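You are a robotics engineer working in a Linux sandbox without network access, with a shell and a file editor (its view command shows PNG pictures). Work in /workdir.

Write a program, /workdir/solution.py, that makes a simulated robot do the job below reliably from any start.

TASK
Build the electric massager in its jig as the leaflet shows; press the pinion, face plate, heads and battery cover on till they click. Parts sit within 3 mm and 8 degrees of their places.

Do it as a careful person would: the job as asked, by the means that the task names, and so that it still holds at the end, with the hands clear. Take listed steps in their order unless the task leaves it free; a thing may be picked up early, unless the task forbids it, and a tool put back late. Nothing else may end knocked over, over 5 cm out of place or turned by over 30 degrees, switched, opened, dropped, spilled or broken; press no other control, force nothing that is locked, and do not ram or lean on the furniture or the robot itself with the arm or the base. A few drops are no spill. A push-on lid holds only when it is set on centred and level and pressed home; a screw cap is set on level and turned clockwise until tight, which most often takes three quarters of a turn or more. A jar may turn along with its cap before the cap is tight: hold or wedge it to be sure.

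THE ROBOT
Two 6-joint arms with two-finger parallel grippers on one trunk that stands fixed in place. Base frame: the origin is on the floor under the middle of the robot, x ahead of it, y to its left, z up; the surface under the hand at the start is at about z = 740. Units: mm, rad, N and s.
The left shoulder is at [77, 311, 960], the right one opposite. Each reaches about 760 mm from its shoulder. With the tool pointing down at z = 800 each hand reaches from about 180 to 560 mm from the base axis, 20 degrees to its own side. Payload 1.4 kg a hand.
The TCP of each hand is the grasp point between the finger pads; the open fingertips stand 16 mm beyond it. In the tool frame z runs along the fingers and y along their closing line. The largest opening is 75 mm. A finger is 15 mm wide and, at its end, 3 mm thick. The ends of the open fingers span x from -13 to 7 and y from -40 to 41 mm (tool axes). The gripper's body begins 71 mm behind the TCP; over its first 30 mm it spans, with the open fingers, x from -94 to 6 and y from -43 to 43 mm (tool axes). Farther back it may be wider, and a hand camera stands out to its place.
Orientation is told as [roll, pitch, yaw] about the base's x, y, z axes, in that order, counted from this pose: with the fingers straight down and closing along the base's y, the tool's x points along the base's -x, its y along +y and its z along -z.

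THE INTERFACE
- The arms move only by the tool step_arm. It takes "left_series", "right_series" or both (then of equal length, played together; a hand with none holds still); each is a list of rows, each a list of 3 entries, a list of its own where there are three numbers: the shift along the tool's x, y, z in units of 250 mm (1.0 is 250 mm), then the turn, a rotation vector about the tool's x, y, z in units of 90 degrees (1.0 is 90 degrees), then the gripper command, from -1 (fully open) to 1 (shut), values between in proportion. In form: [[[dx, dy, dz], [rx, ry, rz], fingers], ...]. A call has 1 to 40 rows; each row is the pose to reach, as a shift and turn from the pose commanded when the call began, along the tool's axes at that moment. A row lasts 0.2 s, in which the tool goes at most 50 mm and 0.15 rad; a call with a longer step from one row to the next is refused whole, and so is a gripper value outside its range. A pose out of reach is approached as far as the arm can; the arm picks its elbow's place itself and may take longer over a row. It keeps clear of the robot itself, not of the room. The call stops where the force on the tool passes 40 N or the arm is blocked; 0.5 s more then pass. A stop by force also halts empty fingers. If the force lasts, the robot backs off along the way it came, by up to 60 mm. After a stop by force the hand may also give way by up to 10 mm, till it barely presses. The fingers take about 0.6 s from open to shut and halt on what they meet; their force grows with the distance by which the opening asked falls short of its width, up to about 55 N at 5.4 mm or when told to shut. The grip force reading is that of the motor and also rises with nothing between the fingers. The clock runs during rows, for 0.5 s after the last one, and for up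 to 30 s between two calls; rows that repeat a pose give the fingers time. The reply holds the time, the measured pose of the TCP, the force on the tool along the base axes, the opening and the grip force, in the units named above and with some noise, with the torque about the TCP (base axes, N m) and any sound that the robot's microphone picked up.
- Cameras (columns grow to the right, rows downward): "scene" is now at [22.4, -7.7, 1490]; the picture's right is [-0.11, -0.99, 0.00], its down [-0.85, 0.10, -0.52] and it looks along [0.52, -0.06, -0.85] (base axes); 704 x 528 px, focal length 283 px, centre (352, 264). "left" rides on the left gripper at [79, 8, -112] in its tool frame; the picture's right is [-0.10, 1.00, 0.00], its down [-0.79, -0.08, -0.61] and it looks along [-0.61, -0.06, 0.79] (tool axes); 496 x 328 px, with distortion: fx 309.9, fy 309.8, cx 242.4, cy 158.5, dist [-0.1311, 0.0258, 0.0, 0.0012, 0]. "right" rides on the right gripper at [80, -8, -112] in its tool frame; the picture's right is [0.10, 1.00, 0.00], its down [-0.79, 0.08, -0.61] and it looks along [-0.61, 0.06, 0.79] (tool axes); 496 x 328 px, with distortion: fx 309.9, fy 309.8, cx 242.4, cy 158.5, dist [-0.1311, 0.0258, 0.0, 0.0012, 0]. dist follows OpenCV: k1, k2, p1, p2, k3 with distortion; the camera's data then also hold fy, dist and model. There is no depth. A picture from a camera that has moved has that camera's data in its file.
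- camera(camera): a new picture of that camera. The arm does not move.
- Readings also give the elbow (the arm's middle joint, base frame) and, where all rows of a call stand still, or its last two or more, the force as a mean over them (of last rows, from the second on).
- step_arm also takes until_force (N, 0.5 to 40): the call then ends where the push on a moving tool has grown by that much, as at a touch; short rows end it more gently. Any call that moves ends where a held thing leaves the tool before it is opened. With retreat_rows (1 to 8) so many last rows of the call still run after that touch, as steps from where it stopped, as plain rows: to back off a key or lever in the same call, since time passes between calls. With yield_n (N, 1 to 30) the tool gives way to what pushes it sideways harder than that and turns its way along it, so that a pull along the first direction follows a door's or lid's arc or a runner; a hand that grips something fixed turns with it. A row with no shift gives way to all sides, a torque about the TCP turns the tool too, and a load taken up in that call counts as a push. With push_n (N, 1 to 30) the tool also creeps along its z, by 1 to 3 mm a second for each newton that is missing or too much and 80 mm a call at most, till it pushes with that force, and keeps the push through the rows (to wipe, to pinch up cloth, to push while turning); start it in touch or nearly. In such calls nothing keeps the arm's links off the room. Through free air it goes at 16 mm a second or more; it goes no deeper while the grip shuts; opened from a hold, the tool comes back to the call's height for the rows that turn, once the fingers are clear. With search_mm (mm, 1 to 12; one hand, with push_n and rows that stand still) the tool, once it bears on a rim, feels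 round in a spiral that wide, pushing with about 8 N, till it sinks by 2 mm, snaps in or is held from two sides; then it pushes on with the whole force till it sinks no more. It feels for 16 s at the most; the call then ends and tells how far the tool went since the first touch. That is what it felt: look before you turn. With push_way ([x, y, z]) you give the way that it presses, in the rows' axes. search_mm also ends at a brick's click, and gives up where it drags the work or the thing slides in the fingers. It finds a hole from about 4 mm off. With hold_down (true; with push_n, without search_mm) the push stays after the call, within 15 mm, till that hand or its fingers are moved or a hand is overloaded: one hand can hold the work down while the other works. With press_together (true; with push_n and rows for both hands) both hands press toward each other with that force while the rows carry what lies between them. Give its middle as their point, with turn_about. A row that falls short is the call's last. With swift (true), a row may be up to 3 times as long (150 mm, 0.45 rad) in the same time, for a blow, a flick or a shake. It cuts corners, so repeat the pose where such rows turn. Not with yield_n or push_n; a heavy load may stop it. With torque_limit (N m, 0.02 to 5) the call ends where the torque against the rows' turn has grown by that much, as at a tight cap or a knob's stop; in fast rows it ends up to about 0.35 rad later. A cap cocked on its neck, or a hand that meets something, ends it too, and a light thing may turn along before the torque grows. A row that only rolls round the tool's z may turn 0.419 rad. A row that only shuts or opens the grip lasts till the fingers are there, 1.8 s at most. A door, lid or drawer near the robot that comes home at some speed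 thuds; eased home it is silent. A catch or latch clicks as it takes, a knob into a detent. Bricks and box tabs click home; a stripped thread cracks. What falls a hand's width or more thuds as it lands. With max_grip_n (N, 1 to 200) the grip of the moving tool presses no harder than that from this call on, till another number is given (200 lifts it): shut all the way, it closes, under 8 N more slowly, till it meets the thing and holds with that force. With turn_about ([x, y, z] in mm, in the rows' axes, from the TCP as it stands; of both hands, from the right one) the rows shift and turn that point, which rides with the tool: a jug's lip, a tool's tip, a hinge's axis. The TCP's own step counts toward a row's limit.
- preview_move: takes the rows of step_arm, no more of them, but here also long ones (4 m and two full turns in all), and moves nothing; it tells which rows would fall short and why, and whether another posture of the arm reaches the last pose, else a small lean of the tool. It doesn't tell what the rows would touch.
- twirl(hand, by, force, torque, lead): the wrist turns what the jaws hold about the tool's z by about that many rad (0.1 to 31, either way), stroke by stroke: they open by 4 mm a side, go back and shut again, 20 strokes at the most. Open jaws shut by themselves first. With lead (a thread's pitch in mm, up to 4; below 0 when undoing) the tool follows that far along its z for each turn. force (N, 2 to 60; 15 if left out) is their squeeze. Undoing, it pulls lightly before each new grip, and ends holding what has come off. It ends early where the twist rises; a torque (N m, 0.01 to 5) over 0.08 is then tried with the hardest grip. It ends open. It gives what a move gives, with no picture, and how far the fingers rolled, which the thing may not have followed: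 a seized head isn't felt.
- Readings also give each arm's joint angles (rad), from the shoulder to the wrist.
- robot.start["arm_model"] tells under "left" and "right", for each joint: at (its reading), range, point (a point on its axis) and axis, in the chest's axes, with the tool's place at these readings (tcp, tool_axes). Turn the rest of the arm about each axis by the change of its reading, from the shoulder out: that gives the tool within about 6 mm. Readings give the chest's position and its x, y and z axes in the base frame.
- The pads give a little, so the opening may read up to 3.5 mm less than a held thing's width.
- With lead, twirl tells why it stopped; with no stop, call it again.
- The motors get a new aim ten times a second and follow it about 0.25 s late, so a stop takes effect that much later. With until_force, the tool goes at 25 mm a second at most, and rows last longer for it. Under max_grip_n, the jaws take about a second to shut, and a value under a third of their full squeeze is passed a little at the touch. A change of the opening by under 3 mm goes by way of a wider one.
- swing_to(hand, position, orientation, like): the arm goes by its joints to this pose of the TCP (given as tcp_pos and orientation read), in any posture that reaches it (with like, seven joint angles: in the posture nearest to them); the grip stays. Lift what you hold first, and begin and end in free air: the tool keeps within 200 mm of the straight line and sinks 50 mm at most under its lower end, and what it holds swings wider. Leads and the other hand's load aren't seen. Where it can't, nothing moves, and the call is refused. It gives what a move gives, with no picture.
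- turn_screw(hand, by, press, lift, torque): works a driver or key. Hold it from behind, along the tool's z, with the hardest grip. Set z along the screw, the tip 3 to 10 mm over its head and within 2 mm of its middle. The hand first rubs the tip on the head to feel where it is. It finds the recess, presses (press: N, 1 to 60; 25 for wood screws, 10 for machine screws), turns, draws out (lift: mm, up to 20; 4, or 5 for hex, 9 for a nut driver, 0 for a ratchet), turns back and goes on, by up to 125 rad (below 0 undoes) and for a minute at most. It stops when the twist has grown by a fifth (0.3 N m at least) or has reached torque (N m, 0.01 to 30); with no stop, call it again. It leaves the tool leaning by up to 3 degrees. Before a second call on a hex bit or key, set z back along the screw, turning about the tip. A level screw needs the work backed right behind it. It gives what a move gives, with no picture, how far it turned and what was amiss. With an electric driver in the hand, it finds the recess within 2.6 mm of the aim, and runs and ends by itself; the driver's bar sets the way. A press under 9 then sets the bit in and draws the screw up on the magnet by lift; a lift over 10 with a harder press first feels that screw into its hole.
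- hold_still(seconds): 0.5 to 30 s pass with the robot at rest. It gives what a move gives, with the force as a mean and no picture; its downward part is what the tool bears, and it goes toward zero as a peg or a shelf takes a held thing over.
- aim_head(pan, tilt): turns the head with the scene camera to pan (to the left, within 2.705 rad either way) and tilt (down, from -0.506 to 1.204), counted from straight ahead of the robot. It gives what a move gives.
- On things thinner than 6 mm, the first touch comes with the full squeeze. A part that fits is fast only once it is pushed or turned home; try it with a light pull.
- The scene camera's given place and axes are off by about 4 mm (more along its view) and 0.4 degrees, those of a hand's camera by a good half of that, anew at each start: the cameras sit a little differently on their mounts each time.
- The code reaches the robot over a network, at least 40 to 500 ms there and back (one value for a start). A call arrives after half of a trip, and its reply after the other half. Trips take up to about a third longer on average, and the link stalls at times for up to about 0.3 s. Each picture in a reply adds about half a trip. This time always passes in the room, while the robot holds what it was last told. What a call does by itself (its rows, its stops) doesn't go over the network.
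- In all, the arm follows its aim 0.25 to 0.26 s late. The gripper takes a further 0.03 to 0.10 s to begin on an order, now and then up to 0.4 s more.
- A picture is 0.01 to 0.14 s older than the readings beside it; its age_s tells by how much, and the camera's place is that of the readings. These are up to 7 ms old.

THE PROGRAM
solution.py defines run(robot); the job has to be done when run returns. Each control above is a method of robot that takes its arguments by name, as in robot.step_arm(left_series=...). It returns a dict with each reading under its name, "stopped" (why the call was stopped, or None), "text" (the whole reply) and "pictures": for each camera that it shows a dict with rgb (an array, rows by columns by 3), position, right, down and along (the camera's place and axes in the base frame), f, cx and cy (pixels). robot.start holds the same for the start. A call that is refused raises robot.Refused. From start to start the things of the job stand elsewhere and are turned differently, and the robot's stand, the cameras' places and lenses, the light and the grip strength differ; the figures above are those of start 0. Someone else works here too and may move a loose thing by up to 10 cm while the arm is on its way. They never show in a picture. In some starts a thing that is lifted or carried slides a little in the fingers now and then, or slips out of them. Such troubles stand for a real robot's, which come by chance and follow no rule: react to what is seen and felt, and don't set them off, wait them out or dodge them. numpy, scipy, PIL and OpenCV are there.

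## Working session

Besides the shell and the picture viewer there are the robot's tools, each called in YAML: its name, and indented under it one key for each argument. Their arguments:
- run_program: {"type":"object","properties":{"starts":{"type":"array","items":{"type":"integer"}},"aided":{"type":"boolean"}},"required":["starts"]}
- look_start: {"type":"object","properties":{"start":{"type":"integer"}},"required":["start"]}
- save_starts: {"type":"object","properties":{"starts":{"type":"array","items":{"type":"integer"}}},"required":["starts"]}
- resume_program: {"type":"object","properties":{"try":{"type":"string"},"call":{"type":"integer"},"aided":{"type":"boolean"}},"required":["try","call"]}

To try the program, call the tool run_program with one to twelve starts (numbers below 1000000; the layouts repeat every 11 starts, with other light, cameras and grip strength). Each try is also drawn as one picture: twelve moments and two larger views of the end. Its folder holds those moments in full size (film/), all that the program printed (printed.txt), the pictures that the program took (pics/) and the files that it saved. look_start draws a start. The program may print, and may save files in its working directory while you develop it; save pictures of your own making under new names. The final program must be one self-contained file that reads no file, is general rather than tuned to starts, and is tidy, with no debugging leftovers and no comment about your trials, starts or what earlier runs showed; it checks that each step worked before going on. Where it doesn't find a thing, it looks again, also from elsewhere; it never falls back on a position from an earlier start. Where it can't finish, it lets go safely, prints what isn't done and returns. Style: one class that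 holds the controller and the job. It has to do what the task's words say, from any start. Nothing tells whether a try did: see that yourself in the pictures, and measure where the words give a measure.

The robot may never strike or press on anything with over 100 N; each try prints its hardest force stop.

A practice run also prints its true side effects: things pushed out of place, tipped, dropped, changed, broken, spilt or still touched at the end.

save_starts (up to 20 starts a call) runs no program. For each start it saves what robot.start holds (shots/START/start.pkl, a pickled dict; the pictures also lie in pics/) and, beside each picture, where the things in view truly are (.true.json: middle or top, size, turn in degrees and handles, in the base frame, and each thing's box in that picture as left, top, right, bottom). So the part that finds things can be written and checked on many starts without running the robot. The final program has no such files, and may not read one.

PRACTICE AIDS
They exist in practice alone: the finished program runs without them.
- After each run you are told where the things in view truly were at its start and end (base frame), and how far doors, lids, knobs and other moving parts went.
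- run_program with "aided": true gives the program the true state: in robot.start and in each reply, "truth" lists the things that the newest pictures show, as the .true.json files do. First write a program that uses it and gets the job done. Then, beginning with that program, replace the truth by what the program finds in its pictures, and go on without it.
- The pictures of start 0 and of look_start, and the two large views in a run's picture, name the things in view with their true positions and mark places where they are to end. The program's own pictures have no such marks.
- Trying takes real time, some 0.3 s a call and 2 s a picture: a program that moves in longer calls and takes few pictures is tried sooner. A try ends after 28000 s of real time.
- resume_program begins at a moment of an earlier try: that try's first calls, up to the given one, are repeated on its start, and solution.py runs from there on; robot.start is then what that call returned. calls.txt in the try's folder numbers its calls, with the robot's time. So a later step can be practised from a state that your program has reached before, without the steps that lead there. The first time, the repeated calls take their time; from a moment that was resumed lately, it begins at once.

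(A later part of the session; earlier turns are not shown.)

```bash
cd /workdir && ls && wc -l src/*.py
```

```text
__pycache__
an1.py
an10.py
an11.py
an12.py
an13.py
an14.py
an15.py
an16.py
an17.py
an2.py
an20.py
an21.py
an3.py
an4.py
an5.py
an6.py
an7.py
an8.py
an9.py
ba0.py
build.py
cal_fing.py
cal_jig.py
cal_parts.py
core.py
data.py
dbg.py
dev0.py
devwrap.py
dv.py
ed.py
ev.py
exp1.py
geo.py
hv.py
kin.py
mkh.py
mkstate.py
mkv2.py
mkviews.py
mont.py
pics
refit.py
rp.py
runs
sc.py
shots
solution.py
src
start0
stub.sh
t1.py
t10.py
t11.py
t12.py
t13.py
t14.py
t15.py
t16.py
t17.py
t18.py
t19.py
t2.py
t20.py
t21.py
t22.py
t3.py
t4.py
t5.py
t6.py
t7.py
t8.py
t9.py
tplan.py
truth.py
v
   386 src/a_geometry.py
   387 src/b_shapes.py
   142 src/c_arm.py
   176 src/d_finding.py
  1050 src/e_job.py
  2141 total
```

```bash
cd /workdir && cat src/e_job.py
```

```text
# ---------------------------------------------------------------- the job

TRAVEL_HEIGHT = 120.0
HOVER_HEIGHT = 48.0
FULL_GAP = 75.0
PAD_GIVE = 1.2
PICK_PLAY = 12.0
RELEASE_PLAYS = (8.0, 6.0, 4.5, 3.3, 2.3)
FRICTION = np.array([5, 12, 9, 10, 9, 7]) / 1000
BACKSTEP = np.array([7, 4, 7, 8, 14, 14]) / 1000
RUN_UP = 16.0
GOOD_MERIT = 2.0
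FINE = (1.5, 1.2, 0.9, 0.7, 0.7)
# Where a part that doesn't go in is tried next: along the camera's view and across it.
PROBES = [(0, 0)] * 3 + [(-2, 0), (2, 0), (0, 1.1), (0, -1.1), (0, 0), (-3.5, 0), (3.5, 0),
                         (-2, 1.1), (2, -1.1), (-2, -1.1), (2, 1.1)]


class Setback(Exception):
    """A step has gone wrong, and has to begin again."""


class MassagerBuilder:
    """Finds the jig and the parts, and builds the massager with both arms."""

    def __init__(self, robot):
        self.robot = robot
        self.reply = robot.start
        self.arms = [self.wake(side) for side in ("left", "right")]
        self.jig = self.jig_from_scene = self.last_seen = None
        self.leaflet = []
        self.things = []
        self.on_table = []
        self.sightings = []
        self.measured = {}
        self.tried = []
        self.guesses = []
        self.dropped = set()
        self.latched = 0

    def wake(self, side):
        arm = make_arm(self.reply, side)
        tool = tool_reading(self.reply, side)
        arm.errors = np.zeros(21)
        arm.angles = angles_for(arm, tool)
        arm.aim = arm.angles.copy()
        arm.lead = {1: FRICTION.copy(), -1: -FRICTION}
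        arm.gap = arm.asked_gap = FULL_GAP
        arm.first_view = make_view(self.reply["pictures"][side])
        arm.given_mount = arm.mount = inverse(tool) @ arm.first_view.frame
        arm.held, arm.parked, arm.aim_known = None, False, False
        return arm

    def other(self, arm):
        return self.arms[arm is self.arms[0]]

    def nearest_arm(self, frame):
        return min(self.arms, key=lambda arm: np.linalg.norm(arm.base - frame[:3, 3]))

    def loose(self, part):
        return [thing for thing in self.things if thing.part is part and not thing.seated]

    def seated(self, *parts):
        return [thing for thing in self.things if thing.seated and any(thing.part is part for part in parts)]

    def trace(self, *words, **more):
        pass

    # ------------------------------------------------------------ moving

    def tool(self, arm):
        return true_tool(arm, arm.angles)

    def note_sounds(self, reply):
        """Counts the snap fits that were heard to take or to let go."""
        heard = str(reply.get("heard"))
        self.latched += heard.count("snap") - heard.count("pop")
        self.trace("HEARD", heard, when="heard" in reply)

    def note_reply(self, reply):
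        self.reply = reply
        self.note_sounds(reply)
        for arm in self.arms:
            arm.angles = angles_for(arm, tool_reading(reply, arm.side))
            arm.gap = reply[arm.side + "_finger_gap"]

    def send(self, arm, aims):
        """Gives the motors these aims, a row each. Tells whether they got through all of them."""
        aims = np.clip(aims, arm.limits[:, 0] + 0.01, arm.limits[:, 1] - 0.01)
        back = inverse(arm_chain(arm, arm.aim)[-1])
        steps = [back @ arm_chain(arm, aim)[-1] for aim in aims]
        fingers = float(np.clip(1 - 2 * arm.asked_gap / FULL_GAP, -1, 1))
        rows = [[(step[:3, 3] / 250).tolist(), (rotvec(step) / (np.pi / 2)).tolist(), fingers] for step in steps]
        try:
            self.note_reply(self.robot.step_arm(**{arm.side + "_series": rows}))
        except self.robot.Refused as refusal:
            raise Setback(f"a move was refused: {refusal}") from refusal
        complete = not self.reply["stopped"] and "out of reach" not in self.reply["text"]
        arm.aim, arm.parked = aims[-1] if complete else arm.angles.copy(), False
        arm.aim_known &= complete
        self.trace("INCOMPLETE", self.reply["stopped"], arm.gap, text=True, when=not complete)
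        if arm.held and arm.gap < arm.held.width - 5:
            raise Setback(f"the {arm.held.part.name} slipped out")
        return complete

    def play(self, arm, course, force=0.0):
        """Takes the arm through the angles, a row each, aiming past them by what friction holds
        back, and by what it takes for the fingertips to bear down with the force."""
        lead, last = arm.aim - arm.angles, arm.angles.copy()
        run, aims = np.zeros(6), []
        for number, angles in enumerate(course):
            step = np.where(np.abs(angles - last) > 0.0007, angles - last, 0)
            run, last = np.where(step * run < 0, step, run + step), last + step
            wanted = np.where(run > 0, arm.lead[1], np.where(run < 0, arm.lead[-1], lead))
            lead = lead + np.clip(wanted - lead, -0.02, 0.02)
            aims.append(angles + lead + (force and min(force, 2 * number) * strain(arm, angles, FINGER_TIP)))
        return self.send(arm, aims), run

    def play_free(self, arm, course, gain=0.3):
        """Plays a course through free air, and learns from its end how much friction holds back."""
        complete, run = self.play(arm, course)
        lag = arm.aim - arm.angles
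        if arm.aim_known and np.abs(lag).max() < 0.04:
            for way in (1, -1):
                arm.lead[way] += gain * (way * run > 0.005) * (lag - arm.lead[way])
        if self.reply["stopped"]:
            raise Setback(f"the {arm.side} arm was stopped on its way")
        return complete

    def follow(self, arm, tools, pace=30.0):
        """Eases the tool through the frames, at up to pace mm a row."""
        route = np.vstack([arm.angles, angles_to_read(arm, np.array(tools))]).clip(*arm.limits.T)
        fine = np.vstack([route[:1]] + [np.linspace(a, b, 6)[1:] for a, b in zip(route, route[1:])])
        frames = [arm_chain(arm, angles)[-1] for angles in fine]
        steps = np.array([difference(b, a) for a, b in zip(frames, frames[1:])])
        way = np.r_[0, np.cumsum(np.maximum(np.linalg.norm(steps[:, :3], axis=1), 330 * np.linalg.norm(steps[:, 3:], axis=1)))]
        speeds = np.ones(int(way[-1] / pace) + 3)
        speeds[[0, -2, -1]] = 0.5, 0.7, 0.35
        marks = np.r_[0, np.cumsum(speeds) / speeds.sum() * way[-1]]
        course = smoothed(np.array([np.interp(marks, way, column) for column in fine.T]).T)
        for first in range(0, len(course), 40):
            rows = course[first:first + 40]
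            if not self.play_free(arm, rows) and np.abs(rows[-1] - arm.angles).max() > 0.1:
                raise Setback(f"the {arm.side} arm fell short")

    def underside(self, arm, tool):
        """The height of the lowest point of the fingers and of what they hold, with the tool at this frame."""
        fingers = carry(tool, finger_points(0))[:, 2].min()
        return fingers if arm.held is None else min(fingers, lowest(arm.held.part, tool @ arm.held.in_tool))

    def climb(self, arm, tool):
        """Frames from this one up to the height for travel, drawn in or out no more than the arm needs."""
        rise = max(0.0, TABLE + TRAVEL_HEIGHT - self.underside(arm, tool))
        inward = unit((arm.base - tool[:3, 3]) * [1, 1, 0])
        aside = np.array([pose(inward * way) @ tool for way in sorted(range(-80, 81, 4), key=abs)])
        levels = [raised(aside, height) for height in np.linspace(0, rise, int(rise / 15) + 2)[1:]]
        return [level[np.argmax(ease_of(arm, level).clip(max=-0.05))] for level in levels]

    def off_leaflet(self, tool):
        return min([60.0] + [clearance(carry(inverse(frame), tool[:3, 3]), solids) for frame, solids in self.leaflet])

    def renew_aim(self, arm):
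        """Rows count from the pose last commanded, which a stop leaves unknown. A swing in free air names it afresh."""
        self.follow(arm, self.climb(arm, self.tool(arm)))
        tool = arm_chain(arm, arm.aim)[-1]
        orientation = Rotation.from_matrix(tool[:3, :3] @ TOOL_AT_REST).as_euler("xyz")
        self.trace("SYNC before", arm.side, ((arm.aim - arm.angles) * 1000).tolist())
        with contextlib.suppress(self.robot.Refused):
            self.note_reply(self.robot.swing_to(hand=arm.side, position=tool[:3, 3].tolist(), orientation=orientation.tolist(),
                                                like=list(self.reply[arm.side + "_joint angles"])))
            arm.aim_known = True
        self.trace("SYNC after", arm.aim_known, ((arm.aim - arm.angles) * 1000).tolist(), text=True)

    def travel(self, arm, goal):
        """Goes up, over and down to the goal."""
        if not arm.aim_known:
            self.renew_aim(arm)
        up, down = self.climb(arm, self.tool(arm)), self.climb(arm, goal)
        margin = min(self.off_leaflet(up[-1]), self.off_leaflet(down[-1]))
        across = []
        for angles in np.linspace(*angles_to_read(arm, np.array([up[-1], down[-1]])), 8)[1:-1]:
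            tool = true_tool(arm, angles)
            across.append(self.climb(arm, pose(-X * max(0.0, margin - self.off_leaflet(tool))) @ tool)[-1])
        self.follow(arm, up + across + down[::-1] + [goal])

    def descent(self, arm, goal, beyond=0.0):
        """A course that backs off and comes down through the goal. Every joint then slides the
        same way each time, so that friction leaves the tool at the same place."""
        heights = np.r_[RUN_UP, RUN_UP - 2, np.arange(RUN_UP - 5, -beyond + 1, -2.5), -beyond + 0.6, -beyond]
        course = angles_to_read(arm, np.array([raised(goal, height) for height in heights]))
        sense = np.where(course[-1] < course[0], -1, 1)
        course = sense * np.minimum.accumulate(sense * course[::-1])[::-1]
        course -= sense * BACKSTEP * np.clip(2 * heights[:, None] / RUN_UP - 1, 0, 1)
        here = self.tool(arm)
        rise = max(0.0, goal[2, 3] + RUN_UP - here[2, 3])
        lifted = angles_to_read(arm, raised(here, 0.8 * rise))
        count = int(np.abs(course[0] - lifted).max() / 0.03) + 2
        back_off = np.vstack([np.linspace(arm.angles, lifted, 2 + int(rise / 8)), np.linspace(lifted, course[0], count)[1:]])
        return np.vstack([smoothed(back_off, 3), course[1:]])

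    def descend(self, arm, goal):
        if not arm.aim_known:
            self.travel(arm, raised(goal, RUN_UP))
        if not self.play_free(arm, self.descent(arm, goal), 0.6):
            raise Setback(f"the {arm.side} arm fell short")

    def shift_aim(self, arm, aim):
        count = int(np.abs(aim - arm.aim).max() / 0.015) + 1
        self.send(arm, [*np.linspace(arm.aim, aim, count + 1)[1:], aim])

    def sink(self, arm, depth):
        """Lowers the aim. Where the hand can't follow, the soft arm slides it outward under a light push."""
        self.shift_aim(arm, angles_for(arm, raised(arm_chain(arm, arm.aim)[-1], -depth)))

    def slack_aim(self, arm):
        return arm.angles + (arm.lead[1] + arm.lead[-1]) / 2

    def press(self, arm, force):
        """Bears straight down with about this force, without pushing sideways."""
        tool = self.tool(arm)
        here, lower = angles_to_read(arm, np.array([tool, raised(tool, -1)]))
        friction = np.clip((lower - here) / 0.0008, -1, 1) * (arm.lead[1] - arm.lead[-1]) / 2
        point = FINGER_TIP if arm.held is None else arm.held.in_tool[:3, 3]
        self.shift_aim(arm, self.slack_aim(arm) + friction + force * strain(arm, arm.angles, point))

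    def relax(self, arm):
        aim = self.slack_aim(arm)
        self.send(arm, np.linspace(arm.aim, aim, int(np.abs(aim - arm.aim).max() / 0.04) + 2)[1:])

    def set_gap(self, arm, gap):
        arm.asked_gap = gap
        self.send(arm, [arm.aim] * 2)

    def lift(self, arm):
        self.follow(arm, self.climb(arm, self.tool(arm))[:3], 12.0)

    def let_go(self, arm, gap):
        """Opens the fingers without springing aside, and lifts them clear."""
        self.relax(arm)
        arm.held = None
        self.set_gap(arm, gap)
        self.lift(arm)

    def park(self, arm):
        if not arm.parked:
            outward = np.sign(arm.base[1])
            self.travel(arm, pose(arm.base + [215, 150 * outward, -50], leaning(0.3 * outward, 0.2)))
            arm.parked = True

    def go(self, arm, goal, gap):
        """Gets the other arm out of the way, and travels to the goal while the fingers take the gap."""
        self.park(self.other(arm))
        arm.asked_gap = gap
        self.travel(arm, goal)

    # ------------------------------------------------------------ seeing

    def bodies(self, but=None, bulk=False):
        """The frames and solids of all that stands on the table."""
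        standing = [(thing.frame, thing.part.bulk if bulk else thing.part.shape.solids)
                    for thing in self.things if thing is not but and all(thing is not arm.held for arm in self.arms)]
        return standing + ([] if but is JIG else [(self.jig, JIG.solids)]) + self.leaflet

    def look(self, arm):
        """A picture of the arm's camera once the arm is at rest, placed by what is known of its errors."""
        for _ in range(4):
            reply = self.robot.camera(camera=arm.side)
            self.note_sounds(reply)
            view, before = make_view(reply["pictures"][arm.side]), self.tool(arm)
            arm.angles = view.angles = angles_for(arm, view.frame @ inverse(arm.given_mount))
            self.trace("SWINGING", difference(self.tool(arm), before), when=np.linalg.norm((self.tool(arm) - before)[:3, 3]) >= 1.5)
            if np.linalg.norm((self.tool(arm) - before)[:3, 3]) < 1.5:
                break
        view.arm, view.gap = arm, arm.gap
        self.place_view(view, self.tool(arm))
        return view

    def place_view(self, view, tool):
        arm, other = view.arm, self.other(view.arm)
        view.tool, view.frame = tool, tool @ arm.mount
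        view.blockers = [(tool, hand_solids(round(view.gap) + 2 * (arm.held is not None)), 1.2),
                         (self.tool(other), hand_solids(round(other.gap)), 2.5)]

    def imagined_view(self, arm, tool, gap, blockers):
        """What the arm's camera could see from this frame of the tool."""
        return Record(**{**vars(arm.first_view), "frame": tool @ arm.mount, "blockers": [(tool, hand_solids(gap), 4.0)] + blockers})

    def with_things(self, view, but=None):
        """The view with all that may hide the thing sought."""
        bodies = [(frame, solids, 0.3) for frame, solids in self.bodies(but)]
        bodies += [(self.tool(arm) @ arm.held.in_tool, arm.held.part.shape.solids, 2.0)
                   for arm in self.arms if arm.held is not None and arm.held is not but]
        return Record(**{**vars(view), "blockers": view.blockers + bodies})

    def jig_in(self, view):
        """The view with all that may hide the jig, and the shapes that the jig and its housing now have."""
        plates, seen = self.seated(PLATE), self.with_things(view, JIG)
        seen.blockers = [blocker for blocker in seen.blockers if all(blocker[0] is not plate.frame for plate in plates)]
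< truncated lines 301-770 >
...ength * np.cos(angle) - 10 * abs(angle), turn(Z * angle) @ inward * length)
                 for angle in np.radians(np.arange(-50, 51, 10)) for length in range(30, 101, 10)
                 if all(self.room(outline + turn(Z * angle) @ inward * way, plate) > 5 for way in range(10, length + 1, 10))]

        def hook():
            return max(carry(plate.frame, np.c_[PINS, [4] * 4]), key=lambda hole: hole @ pull) - 3 * inward

        for _, pull in sorted(pulls, key=lambda option: -option[0])[::4]:
            touch = self.best_touch(plate, [hook() + share * pull for share in (0, 0.5, 1)])
            if touch:
                break
        else:
            raise Setback("the face plate is out of reach")
        arm, axes = touch
        self.trace("DRAG", arm.side, pull, np.degrees(np.arccos(-axes[2, 2])), ease_of(arm, touching(hook(), axes)))
        self.go(arm, raised(touching(hook(), axes), HOVER_HEIGHT), 0.0)
        self.keep_in_sight(plate, self.look(arm), 14)
        for _ in range(3):
            self.descend(arm, raised(touching(hook(), axes), 9))
            view = self.look(arm)
            self.keep_in_sight(plate, view, 5)
            self.trace("hook miss", difference(view.tool, raised(touching(hook(), axes), 9)))
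            if np.linalg.norm((carry(view.tool, FINGER_APEX) - hook())[:2]) < 2.5:
                break
        path = [hook() + pull * share for share in np.r_[0, 0, 0, np.linspace(0, 1, 25)]]
        self.play(arm, angles_to_read(arm, np.array([touching(point, axes) for point in path])), force=5.0)
        self.trace("dragged", carry(self.tool(arm), FINGER_APEX) - path[-1], self.reply[arm.side + "_contact_force"])
        self.let_go(arm, 0.0)
        self.forget(plate)
        self.last_seen = centre + pull

    # ------------------------------------------------------------ placing

    def measure_held(self, arm):
        """Where the held thing is against the housing, and the direction in which the camera sees it."""
        thing, view = arm.held, self.look_at_housing(arm)
        part, seen = thing.part, self.with_things(view, thing)
        prior = view.tool @ thing.as_gripped
        first = locate(part.shape, seen, spun(view.tool @ thing.in_tool, tooth_turns(part.shape)), 10, held_trust(view.tool, part, 3.0))
        prior = prior @ upright(0 * Z, 0 if part.symmetry == np.pi else yaw_of(inverse(prior) @ first.frame))
        found = fit(part.shape, [seen], first.frame, prior, held_trust(view.tool, part, 1.0), FINE)
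        self.trace("held", first.match, found.match, difference(first.frame, found.frame), difference(found.frame, prior), views=[seen], found=found, form=part.shape)
        if first.match > 1.15 * found.match:
            found = first
            thing.as_gripped = inverse(view.tool) @ found.frame
        if found.match < 0.3:
            raise Setback(f"the {part.name} isn't seen in the fingers")
        thing.in_tool = inverse(view.tool) @ found.frame
        return found.frame, unit(carry(found.frame, Z * part.height / 2) - view.frame[:3, 3])

    def insert(self, plan, seat):
        """Brings the held part to its seat. It is lowered again and again, each time by what the
        last landing has taught, till it goes in."""
        arm, thing, part = plan.arm, plan.thing, plan.thing.part
        seat = turned_like(seat, plan.goal @ plan.grasp @ thing.in_tool, part.symmetry)
        above = part.clear + 3
        self.travel(arm, raised(seat, above + 10) @ inverse(thing.in_tool))
        outward = unit((seat[:3, 3] - arm.base) * [1, 1, 0])
        bias, probe, height_errors, swept = -0.7 * outward, np.zeros(3), [], None
        probes, hovers = iter(PROBES), 0
        while True:
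            frame, sight_line = self.measure_held(arm)
            if swept is not None and abs(frame[2, 3] - seat[2, 3] - part.entry) < 3.5:
                height_errors.append(seat[2, 3] + part.entry - frame[2, 3])
            frame = pose(depth_correction(height_errors, sight_line)) @ frame
            seat = turned_like(seat, frame, part.symmetry)
            offset = frame @ inverse(self.tool(arm) @ thing.in_tool)
            miss = (frame[:3, 3] - seat[:3, 3]) * [1, 1, 0]
            self.trace("align", difference(frame, seat), depth_correction(height_errors, sight_line))
            if swept is not None:
                bias = np.clip(bias - 0.6 * (miss - 1.25 * swept - probe), -4, 4)
                self.relax(arm)
            elif hovers == 0 or (hovers < 4 and np.linalg.norm(miss) > 2):
                hovers += 1
                self.descend(arm, inverse(offset) @ raised(seat, above) @ inverse(thing.in_tool))
                continue
            along, across = next(probes, (None, None))
            if along is None:
                raise Setback(f"the {part.name} won't go in")
            ahead = unit(sight_line * [1, 1, 0])
            probe = along * ahead + across * np.cross(Z, ahead)
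            goal = inverse(offset) @ pose(bias + probe) @ raised(seat, above) @ inverse(thing.in_tool)
            self.trace("try", bias, probe)
            swept = self.lower(arm, goal, lambda: (offset @ self.tool(arm) @ thing.in_tool - seat)[:3, 3])
            if swept is None:
                thing.frame, thing.seated = seat, True
                return

    def lower(self, arm, goal, off_seat):
        """Lowers the held part from the goal on to its seat and presses it home. Gives None if it
        has gone in, else how far it slid sideways on what it met."""
        if not arm.aim_known:
            self.travel(arm, raised(goal, RUN_UP))
        part, latched = arm.held.part, self.latched
        self.play(arm, self.descent(arm, goal, part.clear + 3 - max(part.entry - 7, -1)))
        landed = off_seat()
        self.trace("lowered", landed, self.reply[arm.side + "_contact_force"])
        if part.inside < landed[2] < part.entry + 3.5:
            self.sink(arm, 4)
            self.trace("urged", off_seat(), self.reply[arm.side + "_contact_force"])
        swept = (off_seat() - landed) * [1, 1, 0]
        if 1 < off_seat()[2] < part.inside + 0.5 and self.latched == latched:
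            self.sink(arm, off_seat()[2] + 2)
            self.trace("home", off_seat(), self.reply[arm.side + "_contact_force"])
        below, most = part.press
        for force in range(min(6, most), most + 1, 4):
            if off_seat()[2] < below:
                self.press(arm, force)
                self.trace("pressed", off_seat(), self.reply[arm.side + "_contact_force"], force)
            if self.latched > latched:
                break
        if part.press_at:
            return None if self.latched > latched else swept
        return None if off_seat()[2] < 2.0 and np.linalg.norm(off_seat()[:2]) < 4 else swept

    def release(self, arm):
        """Lets go of a seated part, opening as wide as its neighbours allow."""
        thing = arm.held
        tool, width = thing.frame @ inverse(thing.in_tool), thing.width + PAD_GIVE
        play = next((play for play in RELEASE_PLAYS if self.hand_room(arm, tool, round(width + play, 1), thing) > 2), RELEASE_PLAYS[-1])
        self.trace("release", play)
        self.let_go(arm, width + play)

    def inspect(self, arm, thing):
        """Checks that a part that has no click to show for it rests on its seat."""
        with contextlib.suppress(Setback):
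            seen, form = self.with_things(self.look_at_housing(arm), thing), thing.part.shape
            found = locate(form, seen, spun(thing.frame, tooth_turns(form)), 14, trust_of(2, 2, 3, 2, 2, 5))
            self.trace("rests at", difference(found.frame, thing.frame), found.match, views=[seen], found=found, form=form)
            if found.match < 0.25 and shown_share(seen, form, thing.frame) > 0.3:
                thing.seated = False
                self.forget(thing)
            elif found.match > 0.4 and found.frame[2, 3] > thing.frame[2, 3] + 3:
                thing.frame, thing.seated = found.frame, False

    def press_again(self, thing):
        """Presses a seated part with the shut fingertips till it clicks."""
        spots = [carry(thing.frame, np.array(thing.part.press_at) * [1, side, 1]) for side in (1, -1)]
        spot = min(spots, key=lambda spot: spot[0])
        touch = self.best_touch(thing, [spot])
        if touch is None:
            return
        arm, axes = touch
        goal, latched = touching(spot, axes), self.latched
        self.go(arm, raised(goal, 30), 0.0)
        for height in (8, 2):
            offset = self.look_at_housing(arm).tool @ inverse(self.tool(arm))
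            self.descend(arm, inverse(offset) @ raised(goal, height))
        self.sink(arm, 5)
        for force in (3, 6, 9, 12, 15):
            clicked = self.latched > latched
            self.press(arm, force)
            self.trace("tapped", thing.part.name, difference(offset @ self.tool(arm), goal)[:3], self.reply[arm.side + "_contact_force"], force)
            if clicked or np.linalg.norm((offset @ self.tool(arm) - goal)[:3, 3]) > 7:
                break
        self.let_go(arm, 0.0)

    def secure(self, last):
        """Presses the snap-fitted parts again, the likeliest first, while one isn't known to hold."""
        fitted = self.seated(PINION, PLATE, HEAD, COVER)
        suspects = [thing for thing in fitted if thing.part is not PINION or not self.seated(PLATE)]
        suspects.sort(key=lambda thing: (thing is not last, thing.part is not PLATE))
        for thing in suspects + suspects[:2]:
            if self.latched >= len(fitted):
                break
            try:
                self.press_again(thing)
            except Setback as setback:
                self.trace("SETBACK", setback)
                self.recover()
        holds = self.latched >= len(fitted)
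        self.latched = len(fitted)
        return holds

    # ------------------------------------------------------------ the steps

    def recover(self):
        """Gets both hands empty and clear after a setback."""
        for arm in self.arms:
            self.trace("RECOVER", arm, when=arm.held is not None)
            for _ in range(2):
                if arm.held and not arm.held.seated and arm.gap > arm.held.width - 5:
                    with contextlib.suppress(Setback):
                        self.relax(arm)
                        self.set_down(arm, arm.held.taken_at)
            if arm.held and not arm.held.seated:
                arm.held.frame = self.tool(arm) @ arm.held.in_tool
                self.dropped.add(arm.held.part.name)
                self.forget(arm.held)
            arm.held = None
            if not arm.parked:
                with contextlib.suppress(Setback):
                    self.let_go(arm, min(FULL_GAP, arm.gap + 6) if arm.asked_gap == 0 else arm.asked_gap)

    def lay_out(self):
        """Moves parts that the finished head would put out of reach."""
        for thing in [thing for part in (HEAD, SWITCH, BATTERY, COVER) for thing in self.loose(part)]:
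            real, spot = self.things, [*(self.jig[:2, 3] - [130, 0]), TABLE + 100]
            self.things = real + [Record(part=HEAD, frame=self.jig @ seat, seated=True) for seat in HEAD.seats]
            self.measured = {}
            shut_in = np.linalg.norm((thing.frame - self.jig)[:2, 3]) < 200 and not any(
                self.best_move(thing, thing.frame, upright(spot, yaw)) for yaw in (0, 0.8, 1.6, 2.4))
            self.things, self.measured = real, {}
            plan = shut_in and self.best_relay(thing, self.jig @ thing.part.seats[0])
            self.trace("lay out", thing.part.name, bool(plan), when=shut_in)
            if plan:
                try:
                    self.carry_out(plan)
                except Setback as setback:
                    self.trace("SETBACK", setback)
                    self.recover()

    def carry_out(self, plan, seat=None):
        """Takes a thing to its seat or to another place on the table, and notes how far it got."""
        self.tried.append(plan.source @ plan.grasp)
        self.pick(plan)
        self.tried[-1] = plan.goal @ plan.grasp
        if plan.seated:
            self.insert(plan, seat)
            self.release(plan.arm)
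            if not plan.thing.part.press_at:
                self.inspect(plan.arm, plan.thing)
        else:
            plan.thing.relays += 1
            self.set_down(plan.arm, plan.goal @ plan.grasp)

    def install(self, part, seat):
        """Gets a part of this kind on to the seat, with another grasp after each setback. Gives the part, or None."""
        self.tried = []
        for _ in range(14):
            try:
                if not self.search(lambda: self.loose(part), self.last_seen, 90, part):
                    return None
                plan = self.best_plan(part, seat)
                if plan:
                    self.carry_out(plan, seat)
                else:
                    self.make_way(self.loose(part)[0])
            except Setback as setback:
                self.trace("SETBACK", setback)
                self.recover()
            for thing in self.seated(part):
                if np.linalg.norm((thing.frame - seat)[:3, 3]) < 1:
                    return thing
        return None

    def make_way(self, thing):
        """Tries to make a thing that can't be gripped easier to get at."""
        if thing.part is PLATE and np.linalg.norm((thing.frame[:3, 3] - self.nearest_arm(thing.frame).base)[:2]) > 600:
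            return self.draw_in(thing)
        plan = self.clearing_plan(thing)
        return self.carry_out(plan) if plan else self.forget(thing)

    def prepare(self):
        """Finds the jig, learns the arms' errors and finds the parts. Tells whether the work can begin."""
        for arm in self.arms:
            with contextlib.suppress(Setback):
                self.park(arm)
        if not self.find_jig() or not all(self.calibrate(arm) for arm in self.arms):
            return False
        self.search(lambda: all(len(self.loose(part)) == len(part.seats) for part in LEAFLET_ORDER), self.jig[:3, 3], 400)
        self.trace("found", len(self.things), len(self.leaflet))
        self.lay_out()
        return True

    def build(self):
        steps = [(part, seat) for part in LEAFLET_ORDER for seat in part.seats]
        if not self.prepare():
            print("The jig can't be seen well enough.")
        else:
            while steps:
                thing = self.install(steps[0][0], self.jig @ steps[0][1])
                if thing is None:
                    break
                if not self.secure(thing):
                    print(f"A click is missing after the {thing.part.name}, although all was pressed again.")
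                steps.pop(0)
        for arm in self.arms:
            with contextlib.suppress(Setback):
                self.park(arm)
        print("Not fitted: " + ", ".join(part.name for part, _ in steps) + "." if steps else "The massager is built.")
```

```bash
cd /workdir && sed -n 300,540p src/e_job.py
```

```text
        seen.blockers = [blocker for blocker in seen.blockers if all(blocker[0] is not plate.frame for plate in plates)]
        return seen, *(with_plate(form) if plates else form for form in (JIG, HOUSING))

    def sight_jig(self, view, reach=14, slack=1.0):
        """Fits the jig in a view. Gives the fit, or None if the jig isn't there."""
        seen, whole, housing = self.jig_in(view)
        trust = trust_of(*[4 * slack] * 3, *[0.7 * slack] * 3)
        found = locate(whole, seen, [self.jig], reach, trust, slack)
        if found.match < 0.35 or found.count < 100:
            return None
        if slack == 1:
            base = fit(shape(BASE.edges, whole.solids), [seen], found.frame, found.frame, trust, FINE)
            spread = np.linalg.inv(base.information + trust) + np.linalg.inv(trust_of(0.8, 0.8, 0.2, 0.1, 0.1, 0.7))
            found = fit(housing, [seen], found.frame, base.frame, np.linalg.inv(spread), FINE)
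        return found

    def look_at_housing(self, arm):
        """A picture of the arm's camera, placed by the housing that it shows."""
        view = self.look(arm)
        housing = self.sight_jig(view) or self.sight_jig(view, 35, 3.0)
        if not housing:
            raise Setback("the housing isn't seen")
        self.place_view(view, self.jig @ inverse(housing.frame) @ view.tool)
        return view

    def recognise(self, view, part, frame, reach, yaws=None, but=None):
        """Fits a part within reach mm of the frame. Gives the fit, and in it whether the colours are right."""
        seen = self.with_things(view, but)
        pixels = min(30.0, reach * view.focal[0] / np.linalg.norm(frame[:3, 3] - view.frame[:3, 3]))
        tilting = 3 if is_tipped(frame) else 0.5
        found = locate(part.shape, seen, spun(frame, tooth_turns(part.shape) if yaws is None else yaws), pixels,
                       trust_of(8, 8, 2, tilting, tilting, 6))
        found.marked = is_tipped(frame) or shows_mark(seen, part, found.frame)
        return found

    def sight(self, thing, view, reach, least_share=0.3):
        """Brings a loose thing's frame up to date, unless it is hidden. If it is gone, it is forgotten.
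        Tells whether it may still be there."""
        part, seen = thing.part, self.with_things(view, thing)
        if shown_share(seen, part.shape, thing.frame) < least_share:
            return True
        found = self.recognise(view, part, thing.frame, reach, but=thing)
        least = 0.22 if is_tipped(thing.frame) else 0.33 if found.marked or reach < 8 else 0.48
        stands = not is_tipped(thing.frame) and found.marked and found.match > 0.5
        if part.name in self.dropped and reach > 8 and not stands and lowest(part, thing.frame) < TABLE + 8:
            found, least = dropped_at(seen, part, carry(thing.frame, Z * part.height / 2)), 0.42
        self.trace("sight", part.name, found.match, least, found.count, difference(found.frame, thing.frame), views=[seen], found=found, form=part.shape, when=least_share < 0.5 or found.match < least)
        if found.match < least:
            self.forget(thing)
            return False
        thing.frame = found.frame
        return True

    def keep_in_sight(self, thing, view, reach):
        if not self.sight(thing, view, reach):
            self.take_stock(view, thing.frame[:3, 3], 150)
            raise Setback(f"the {thing.part.name} isn't where it was")

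    def forget(self, thing):
        self.things = [other for other in self.things if other is not thing]
        self.last_seen = thing.frame[:3, 3]

    def take_stock(self, view, near, reach, but=None):
        """Brings the loose things within reach mm of a place up to date with what a view shows."""
        eye = view.frame[:3, 3]
        for thing in [thing for part in PLAINEST_FIRST for thing in self.loose(part)]:
            place = thing.frame[:3, 3]
            if thing is not but and np.linalg.norm(place - eye) < 400 and np.linalg.norm((place - near)[:2]) < reach:
                if lowest(thing.part, thing.frame) < TABLE + 8:
                    thing.frame = settled(thing.part, thing.frame)
                self.sight(thing, view, 12, 0.8)
        grid = table_grid(np.maximum(near[:2] - reach, [170, -900]), np.minimum(near[:2] + reach, 900), CELL)
        for part in PLAINEST_FIRST:
            if len(self.seated(part)) < len(part.seats):
                spots = marked_spots(view, part.mark, grid)
                spots = spots[np.linalg.norm(spots - eye, axis=1) < 480]
                for spot in spots[unblocked(self.with_things(view), spots + Z * (part.mark.height + 1))][:10]:
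                    self.examine(view, part, spot)

    def examine(self, view, part, spot):
        """Adds the part to the list of things if the view shows it at a spot where none is known."""
        if not self.is_vacant(spot):
            return
        oblong = part.symmetry == np.pi
        found = self.recognise(view, part, pose(spot), 8 if oblong else 4, np.arange(0, part.symmetry, 0.2) if part.symmetry else (0.0,))
        if found.match < 0.45 or not found.marked or shown_share(self.with_things(view), part.shape, found.frame) < 0.55:
            return
        frame = onto_table(view, part, found.frame)
        rivals = [thing for thing in self.loose(part) if thing is not view.arm.held]
        apart = [np.linalg.norm((thing.frame - frame)[:2, 3]) for thing in rivals]
        self.trace("new", part.name, frame[:2, 3], found.match, apart)
        if rivals and (min(apart) < 18 or len(self.loose(part) + self.seated(part)) >= len(part.seats)):
            unseen = [shown_share(self.with_things(view, thing), part.shape, thing.frame) < 0.8 or gap < 18
                      or np.linalg.norm(thing.frame[:3, 3] - view.frame[:3, 3]) > 400 for thing, gap in zip(rivals, apart)]
            rivals[np.argmin(np.where(unseen, apart, np.inf))].frame = frame
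        elif len(self.loose(part) + self.seated(part)) < len(part.seats):
            self.add_thing(part, frame)
            self.on_table.append(frame[:2, 3])

    def add_thing(self, part, frame):
        self.things.append(Record(part=part, frame=frame, seated=False, relays=0, turned=False))

    def look_for_dropped(self, view, part):
        """Adds the part to the list of things if the view shows it, lying in any way, where none is known.
        It has to be the plainer the farther it is from where it was lost, and the more often it was guessed there."""
        seen, eye = self.with_things(view), view.frame[:3, 3]
        spots = odd_spots(seen, part, table_grid(np.maximum(eye[:2] - 330, [200, -900]), eye[:2] + 330, CELL))
        spots = [spot for spot in spots if np.linalg.norm(spot - eye) < 380 and self.is_vacant(spot)]
        best, margin = None, 0.0
        for spot in spots[:6]:
            found = dropped_at(seen, part, spot)
            least = (0.44 + 0.0004 * np.linalg.norm((spot - self.last_seen)[:2])
                     + 0.08 * sum(np.linalg.norm((guess - found.frame)[:2, 3]) < 25 for guess in self.guesses))
            self.trace("odd", spot[:2], found.match, least, np.degrees(tilt_of(found.frame)), when=found.match > 0.2)
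            if found.match - least > margin and shown_share(seen, part.shape, found.frame) > 0.6:
                best, margin = found, found.match - least
        if best:
            self.trace("FALLEN", part.name, best.frame[:3, 3], best.frame[:3, 2], views=[seen], found=best, form=part.shape)
            self.guesses.append(best.frame)
            self.dropped.add(part.name)
            self.add_thing(part, onto_table(view, part, best.frame))

    def is_vacant(self, spot):
        return self.room(np.array([[*spot[:2], TABLE + 5], [*spot[:2], TABLE + 30]]), table=False) >= 5

    def search(self, satisfied, near, spread, lost=None):
        """Looks over the table, round that place first, till it is satisfied. Tells whether it is.
        A part of the lost kind may have fallen over."""
        if satisfied():
            return True
        grid = table_grid((220, -800), (800, 801), 25.0).reshape(-1, 3) + 10 * Z
        chance = np.exp(-np.linalg.norm((grid - near)[:, :2], axis=1) / spread)
        chance *= np.min([np.linalg.norm((grid - arm.base)[:, :2], axis=1) for arm in self.arms], 0) < 740
        options = [option for arm in self.arms for option in self.lookouts(arm, grid)]
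        for _ in range(24):
            best = max(options, key=lambda option: chance @ option.shown * (1.0 if option.arm.parked else 1.4))
            options = [option for option in options if option is not best]
            chance *= 1 - best.shown
            try:
                self.go(best.arm, best.tool, FULL_GAP)
            except Setback:
                continue
            view = self.look(best.arm)
            self.take_stock(view, view.frame[:3, 3], 450)
            if lost and not satisfied():
                self.look_for_dropped(view, lost)
            if satisfied():
                return True
        return False

    def lookouts(self, arm, grid):
        """Tool frames from which to look over the table, with how well each shows the grid's points."""
        tools = np.array([pose([*(arm.base + turn(Z * heading) @ X * out)[:2], TABLE + height], leaning(heading + swing, lean))
                          for heading in np.arange(-1.2, 1.3, 0.2) for out in (230, 310, 390, 470)
                          for height, lean in ((150, 0.0), (190, 0.25)) for swing in (-0.6, 0, 0.6)])
        tools = tools[(ease_of(arm, tools) > 0.4) & (tools[:, 0, 3] < self.jig[0, 3] + 20)
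                      & (np.sign(arm.base[1]) * tools[:, 1, 3] > -120)]
        others = [(self.jig, [cylinder(47, 0, 70)], 0.0)] + [(*body, 0.0) for body in self.leaflet]
        for tool in tools:
            view = self.imagined_view(arm, tool, FULL_GAP, others)
            distance = np.linalg.norm(grid - view.frame[:3, 3], axis=1)
            shown = distance < 470
            shown[shown] = in_picture(view, project(view, grid[shown]), 22) & unblocked(view, grid[shown])
            yield Record(arm=arm, tool=tool, shown=shown * np.clip((520 - distance) / 170, 0, 0.85))

    # ------------------------------------------------------------ calibrating

    def find_jig(self):
        """Finds the jig and the leaflet with the head's camera. Tells whether the jig was found."""
        for pan in (None, 0.0, 0.6, -0.6):
            if pan is not None:
                self.note_reply(self.robot.aim_head(pan=pan, tilt=1.0))
            view = make_view(self.robot.camera(camera="scene")["pictures"]["scene"])
            self.jig = self.jig_from_scene = jig_in_scene(view)
            if self.jig is not None:
                self.leaflet = leaflet_in_scene(view, self.jig)
                self.last_seen = self.jig[:3, 3]
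                self.on_table.append(self.jig[:2, 3])
                return True
        return False

    def viewpoints(self, arm):
        """Tool frames from which the camera has the jig just below the fingertips."""
        target = carry(self.jig, [0, -20, 40])
        heading = np.arctan2(*(target - arm.base)[1::-1])
        tools = []
        for distance, lean, swing, roll in itertools.product((250, 300, 350, 400), np.radians([5, 15, 25, 35]),
                                                             (-0.7, -0.35, 0, 0.35, 0.7), (-0.3, 0, 0.3)):
            axes = turn(Z * (heading + swing)) @ turn(X * roll) @ leaning(0, lean)
            tools.append(pose(target - axes @ carry(arm.mount, unit(np.array([0, -0.28, 1])) * distance), axes))
        tools = np.array(tools)
        return tools[(ease_of(arm, tools) > 0.7) & (tools[:, 2, 3] > TABLE + 135) & (tools[:, 0, 3] < target[0])]

    def calibrate(self, arm):
        """Looks at the jig from several postures to learn the arm's errors and its camera's mount.
        Tells whether it has seen enough."""
        options = self.viewpoints(arm)
        if len(options) < 3:
            return False
        angles = angles_to_read(arm, options)
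        choice = np.argmin(np.abs(angles[:, 4:]).sum(1) + np.abs(options[:, 2, 3] - TABLE - 185) / 50)
        views, tried = [], []
        while len(views) < 6 and len(tried) < 12:
            tried.append(choice)
            with contextlib.suppress(Setback):
                self.go(arm, options[choice], (FULL_GAP, 25.0, 50.0)[len(views) % 3])
            view = self.look(arm)
            found = self.sight_jig(view, *((50, 8.0) if len(views) < 2 else (25, 3.0)))
            if found:
                views.append(view)
                self.sightings.append(Record(arm=arm, angles=view.angles, information=found.information,
                                             in_camera=inverse(view.frame) @ found.frame))
                self.solve_errors()
            spread = np.linalg.norm((angles[:, None] - angles[tried]) * [2, 1.5, 1, 1, 1.5, 1], axis=-1)
            choice = np.argmax(spread.min(1))
        if len(views) < 3:
            return False
        arm.mount = inverse(fit_fingers(views, arm.mount)) @ arm.mount
        self.solve_errors()
        for view in views:
            self.place_view(view, true_tool(arm, view.angles))
            self.take_stock(view, self.jig[:3, 3], 220)
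        self.trace("calibrated", len(tried), arm.errors[:9] * 57.3, arm.errors[9:12], difference(arm.mount, arm.given_mount), self.jig[:3, 3], np.degrees(yaw_of(self.jig)))
        return True

    def solve_errors(self):
        """Fits both arms' errors and the jig's place to all sightings of the jig."""
        floor = np.linalg.inv(trust_of(0.7, 0.7, 0.7, 0.15, 0.15, 0.15))
        level = np.eye(6)[:, [0, 1, 5]]
        left, right = self.arms
        for _ in range(3):
            trust = block_diag(error_trust(left), error_trust(right), level.T @ trust_of(6, 6, 6, 1, 1, 1) @ level)
            pull = trust @ np.r_[-left.errors, -right.errors, level.T @ difference(self.jig_from_scene, self.jig)]
            for sighting in self.sightings:
                arm = sighting.arm
                seen = true_tool(arm, sighting.angles) @ arm.mount @ sighting.in_camera
                rates = np.zeros((6, 45))
                first = 21 * (arm is right)
                rates[:, first:first + 21], rates[:, 42:] = error_rates(arm, sighting.angles, seen[:3, 3]), -level
                miss = difference(self.jig, seen)
                weight = np.linalg.inv(floor + np.linalg.inv(sighting.information + 1e-6 * np.eye(6)))
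```

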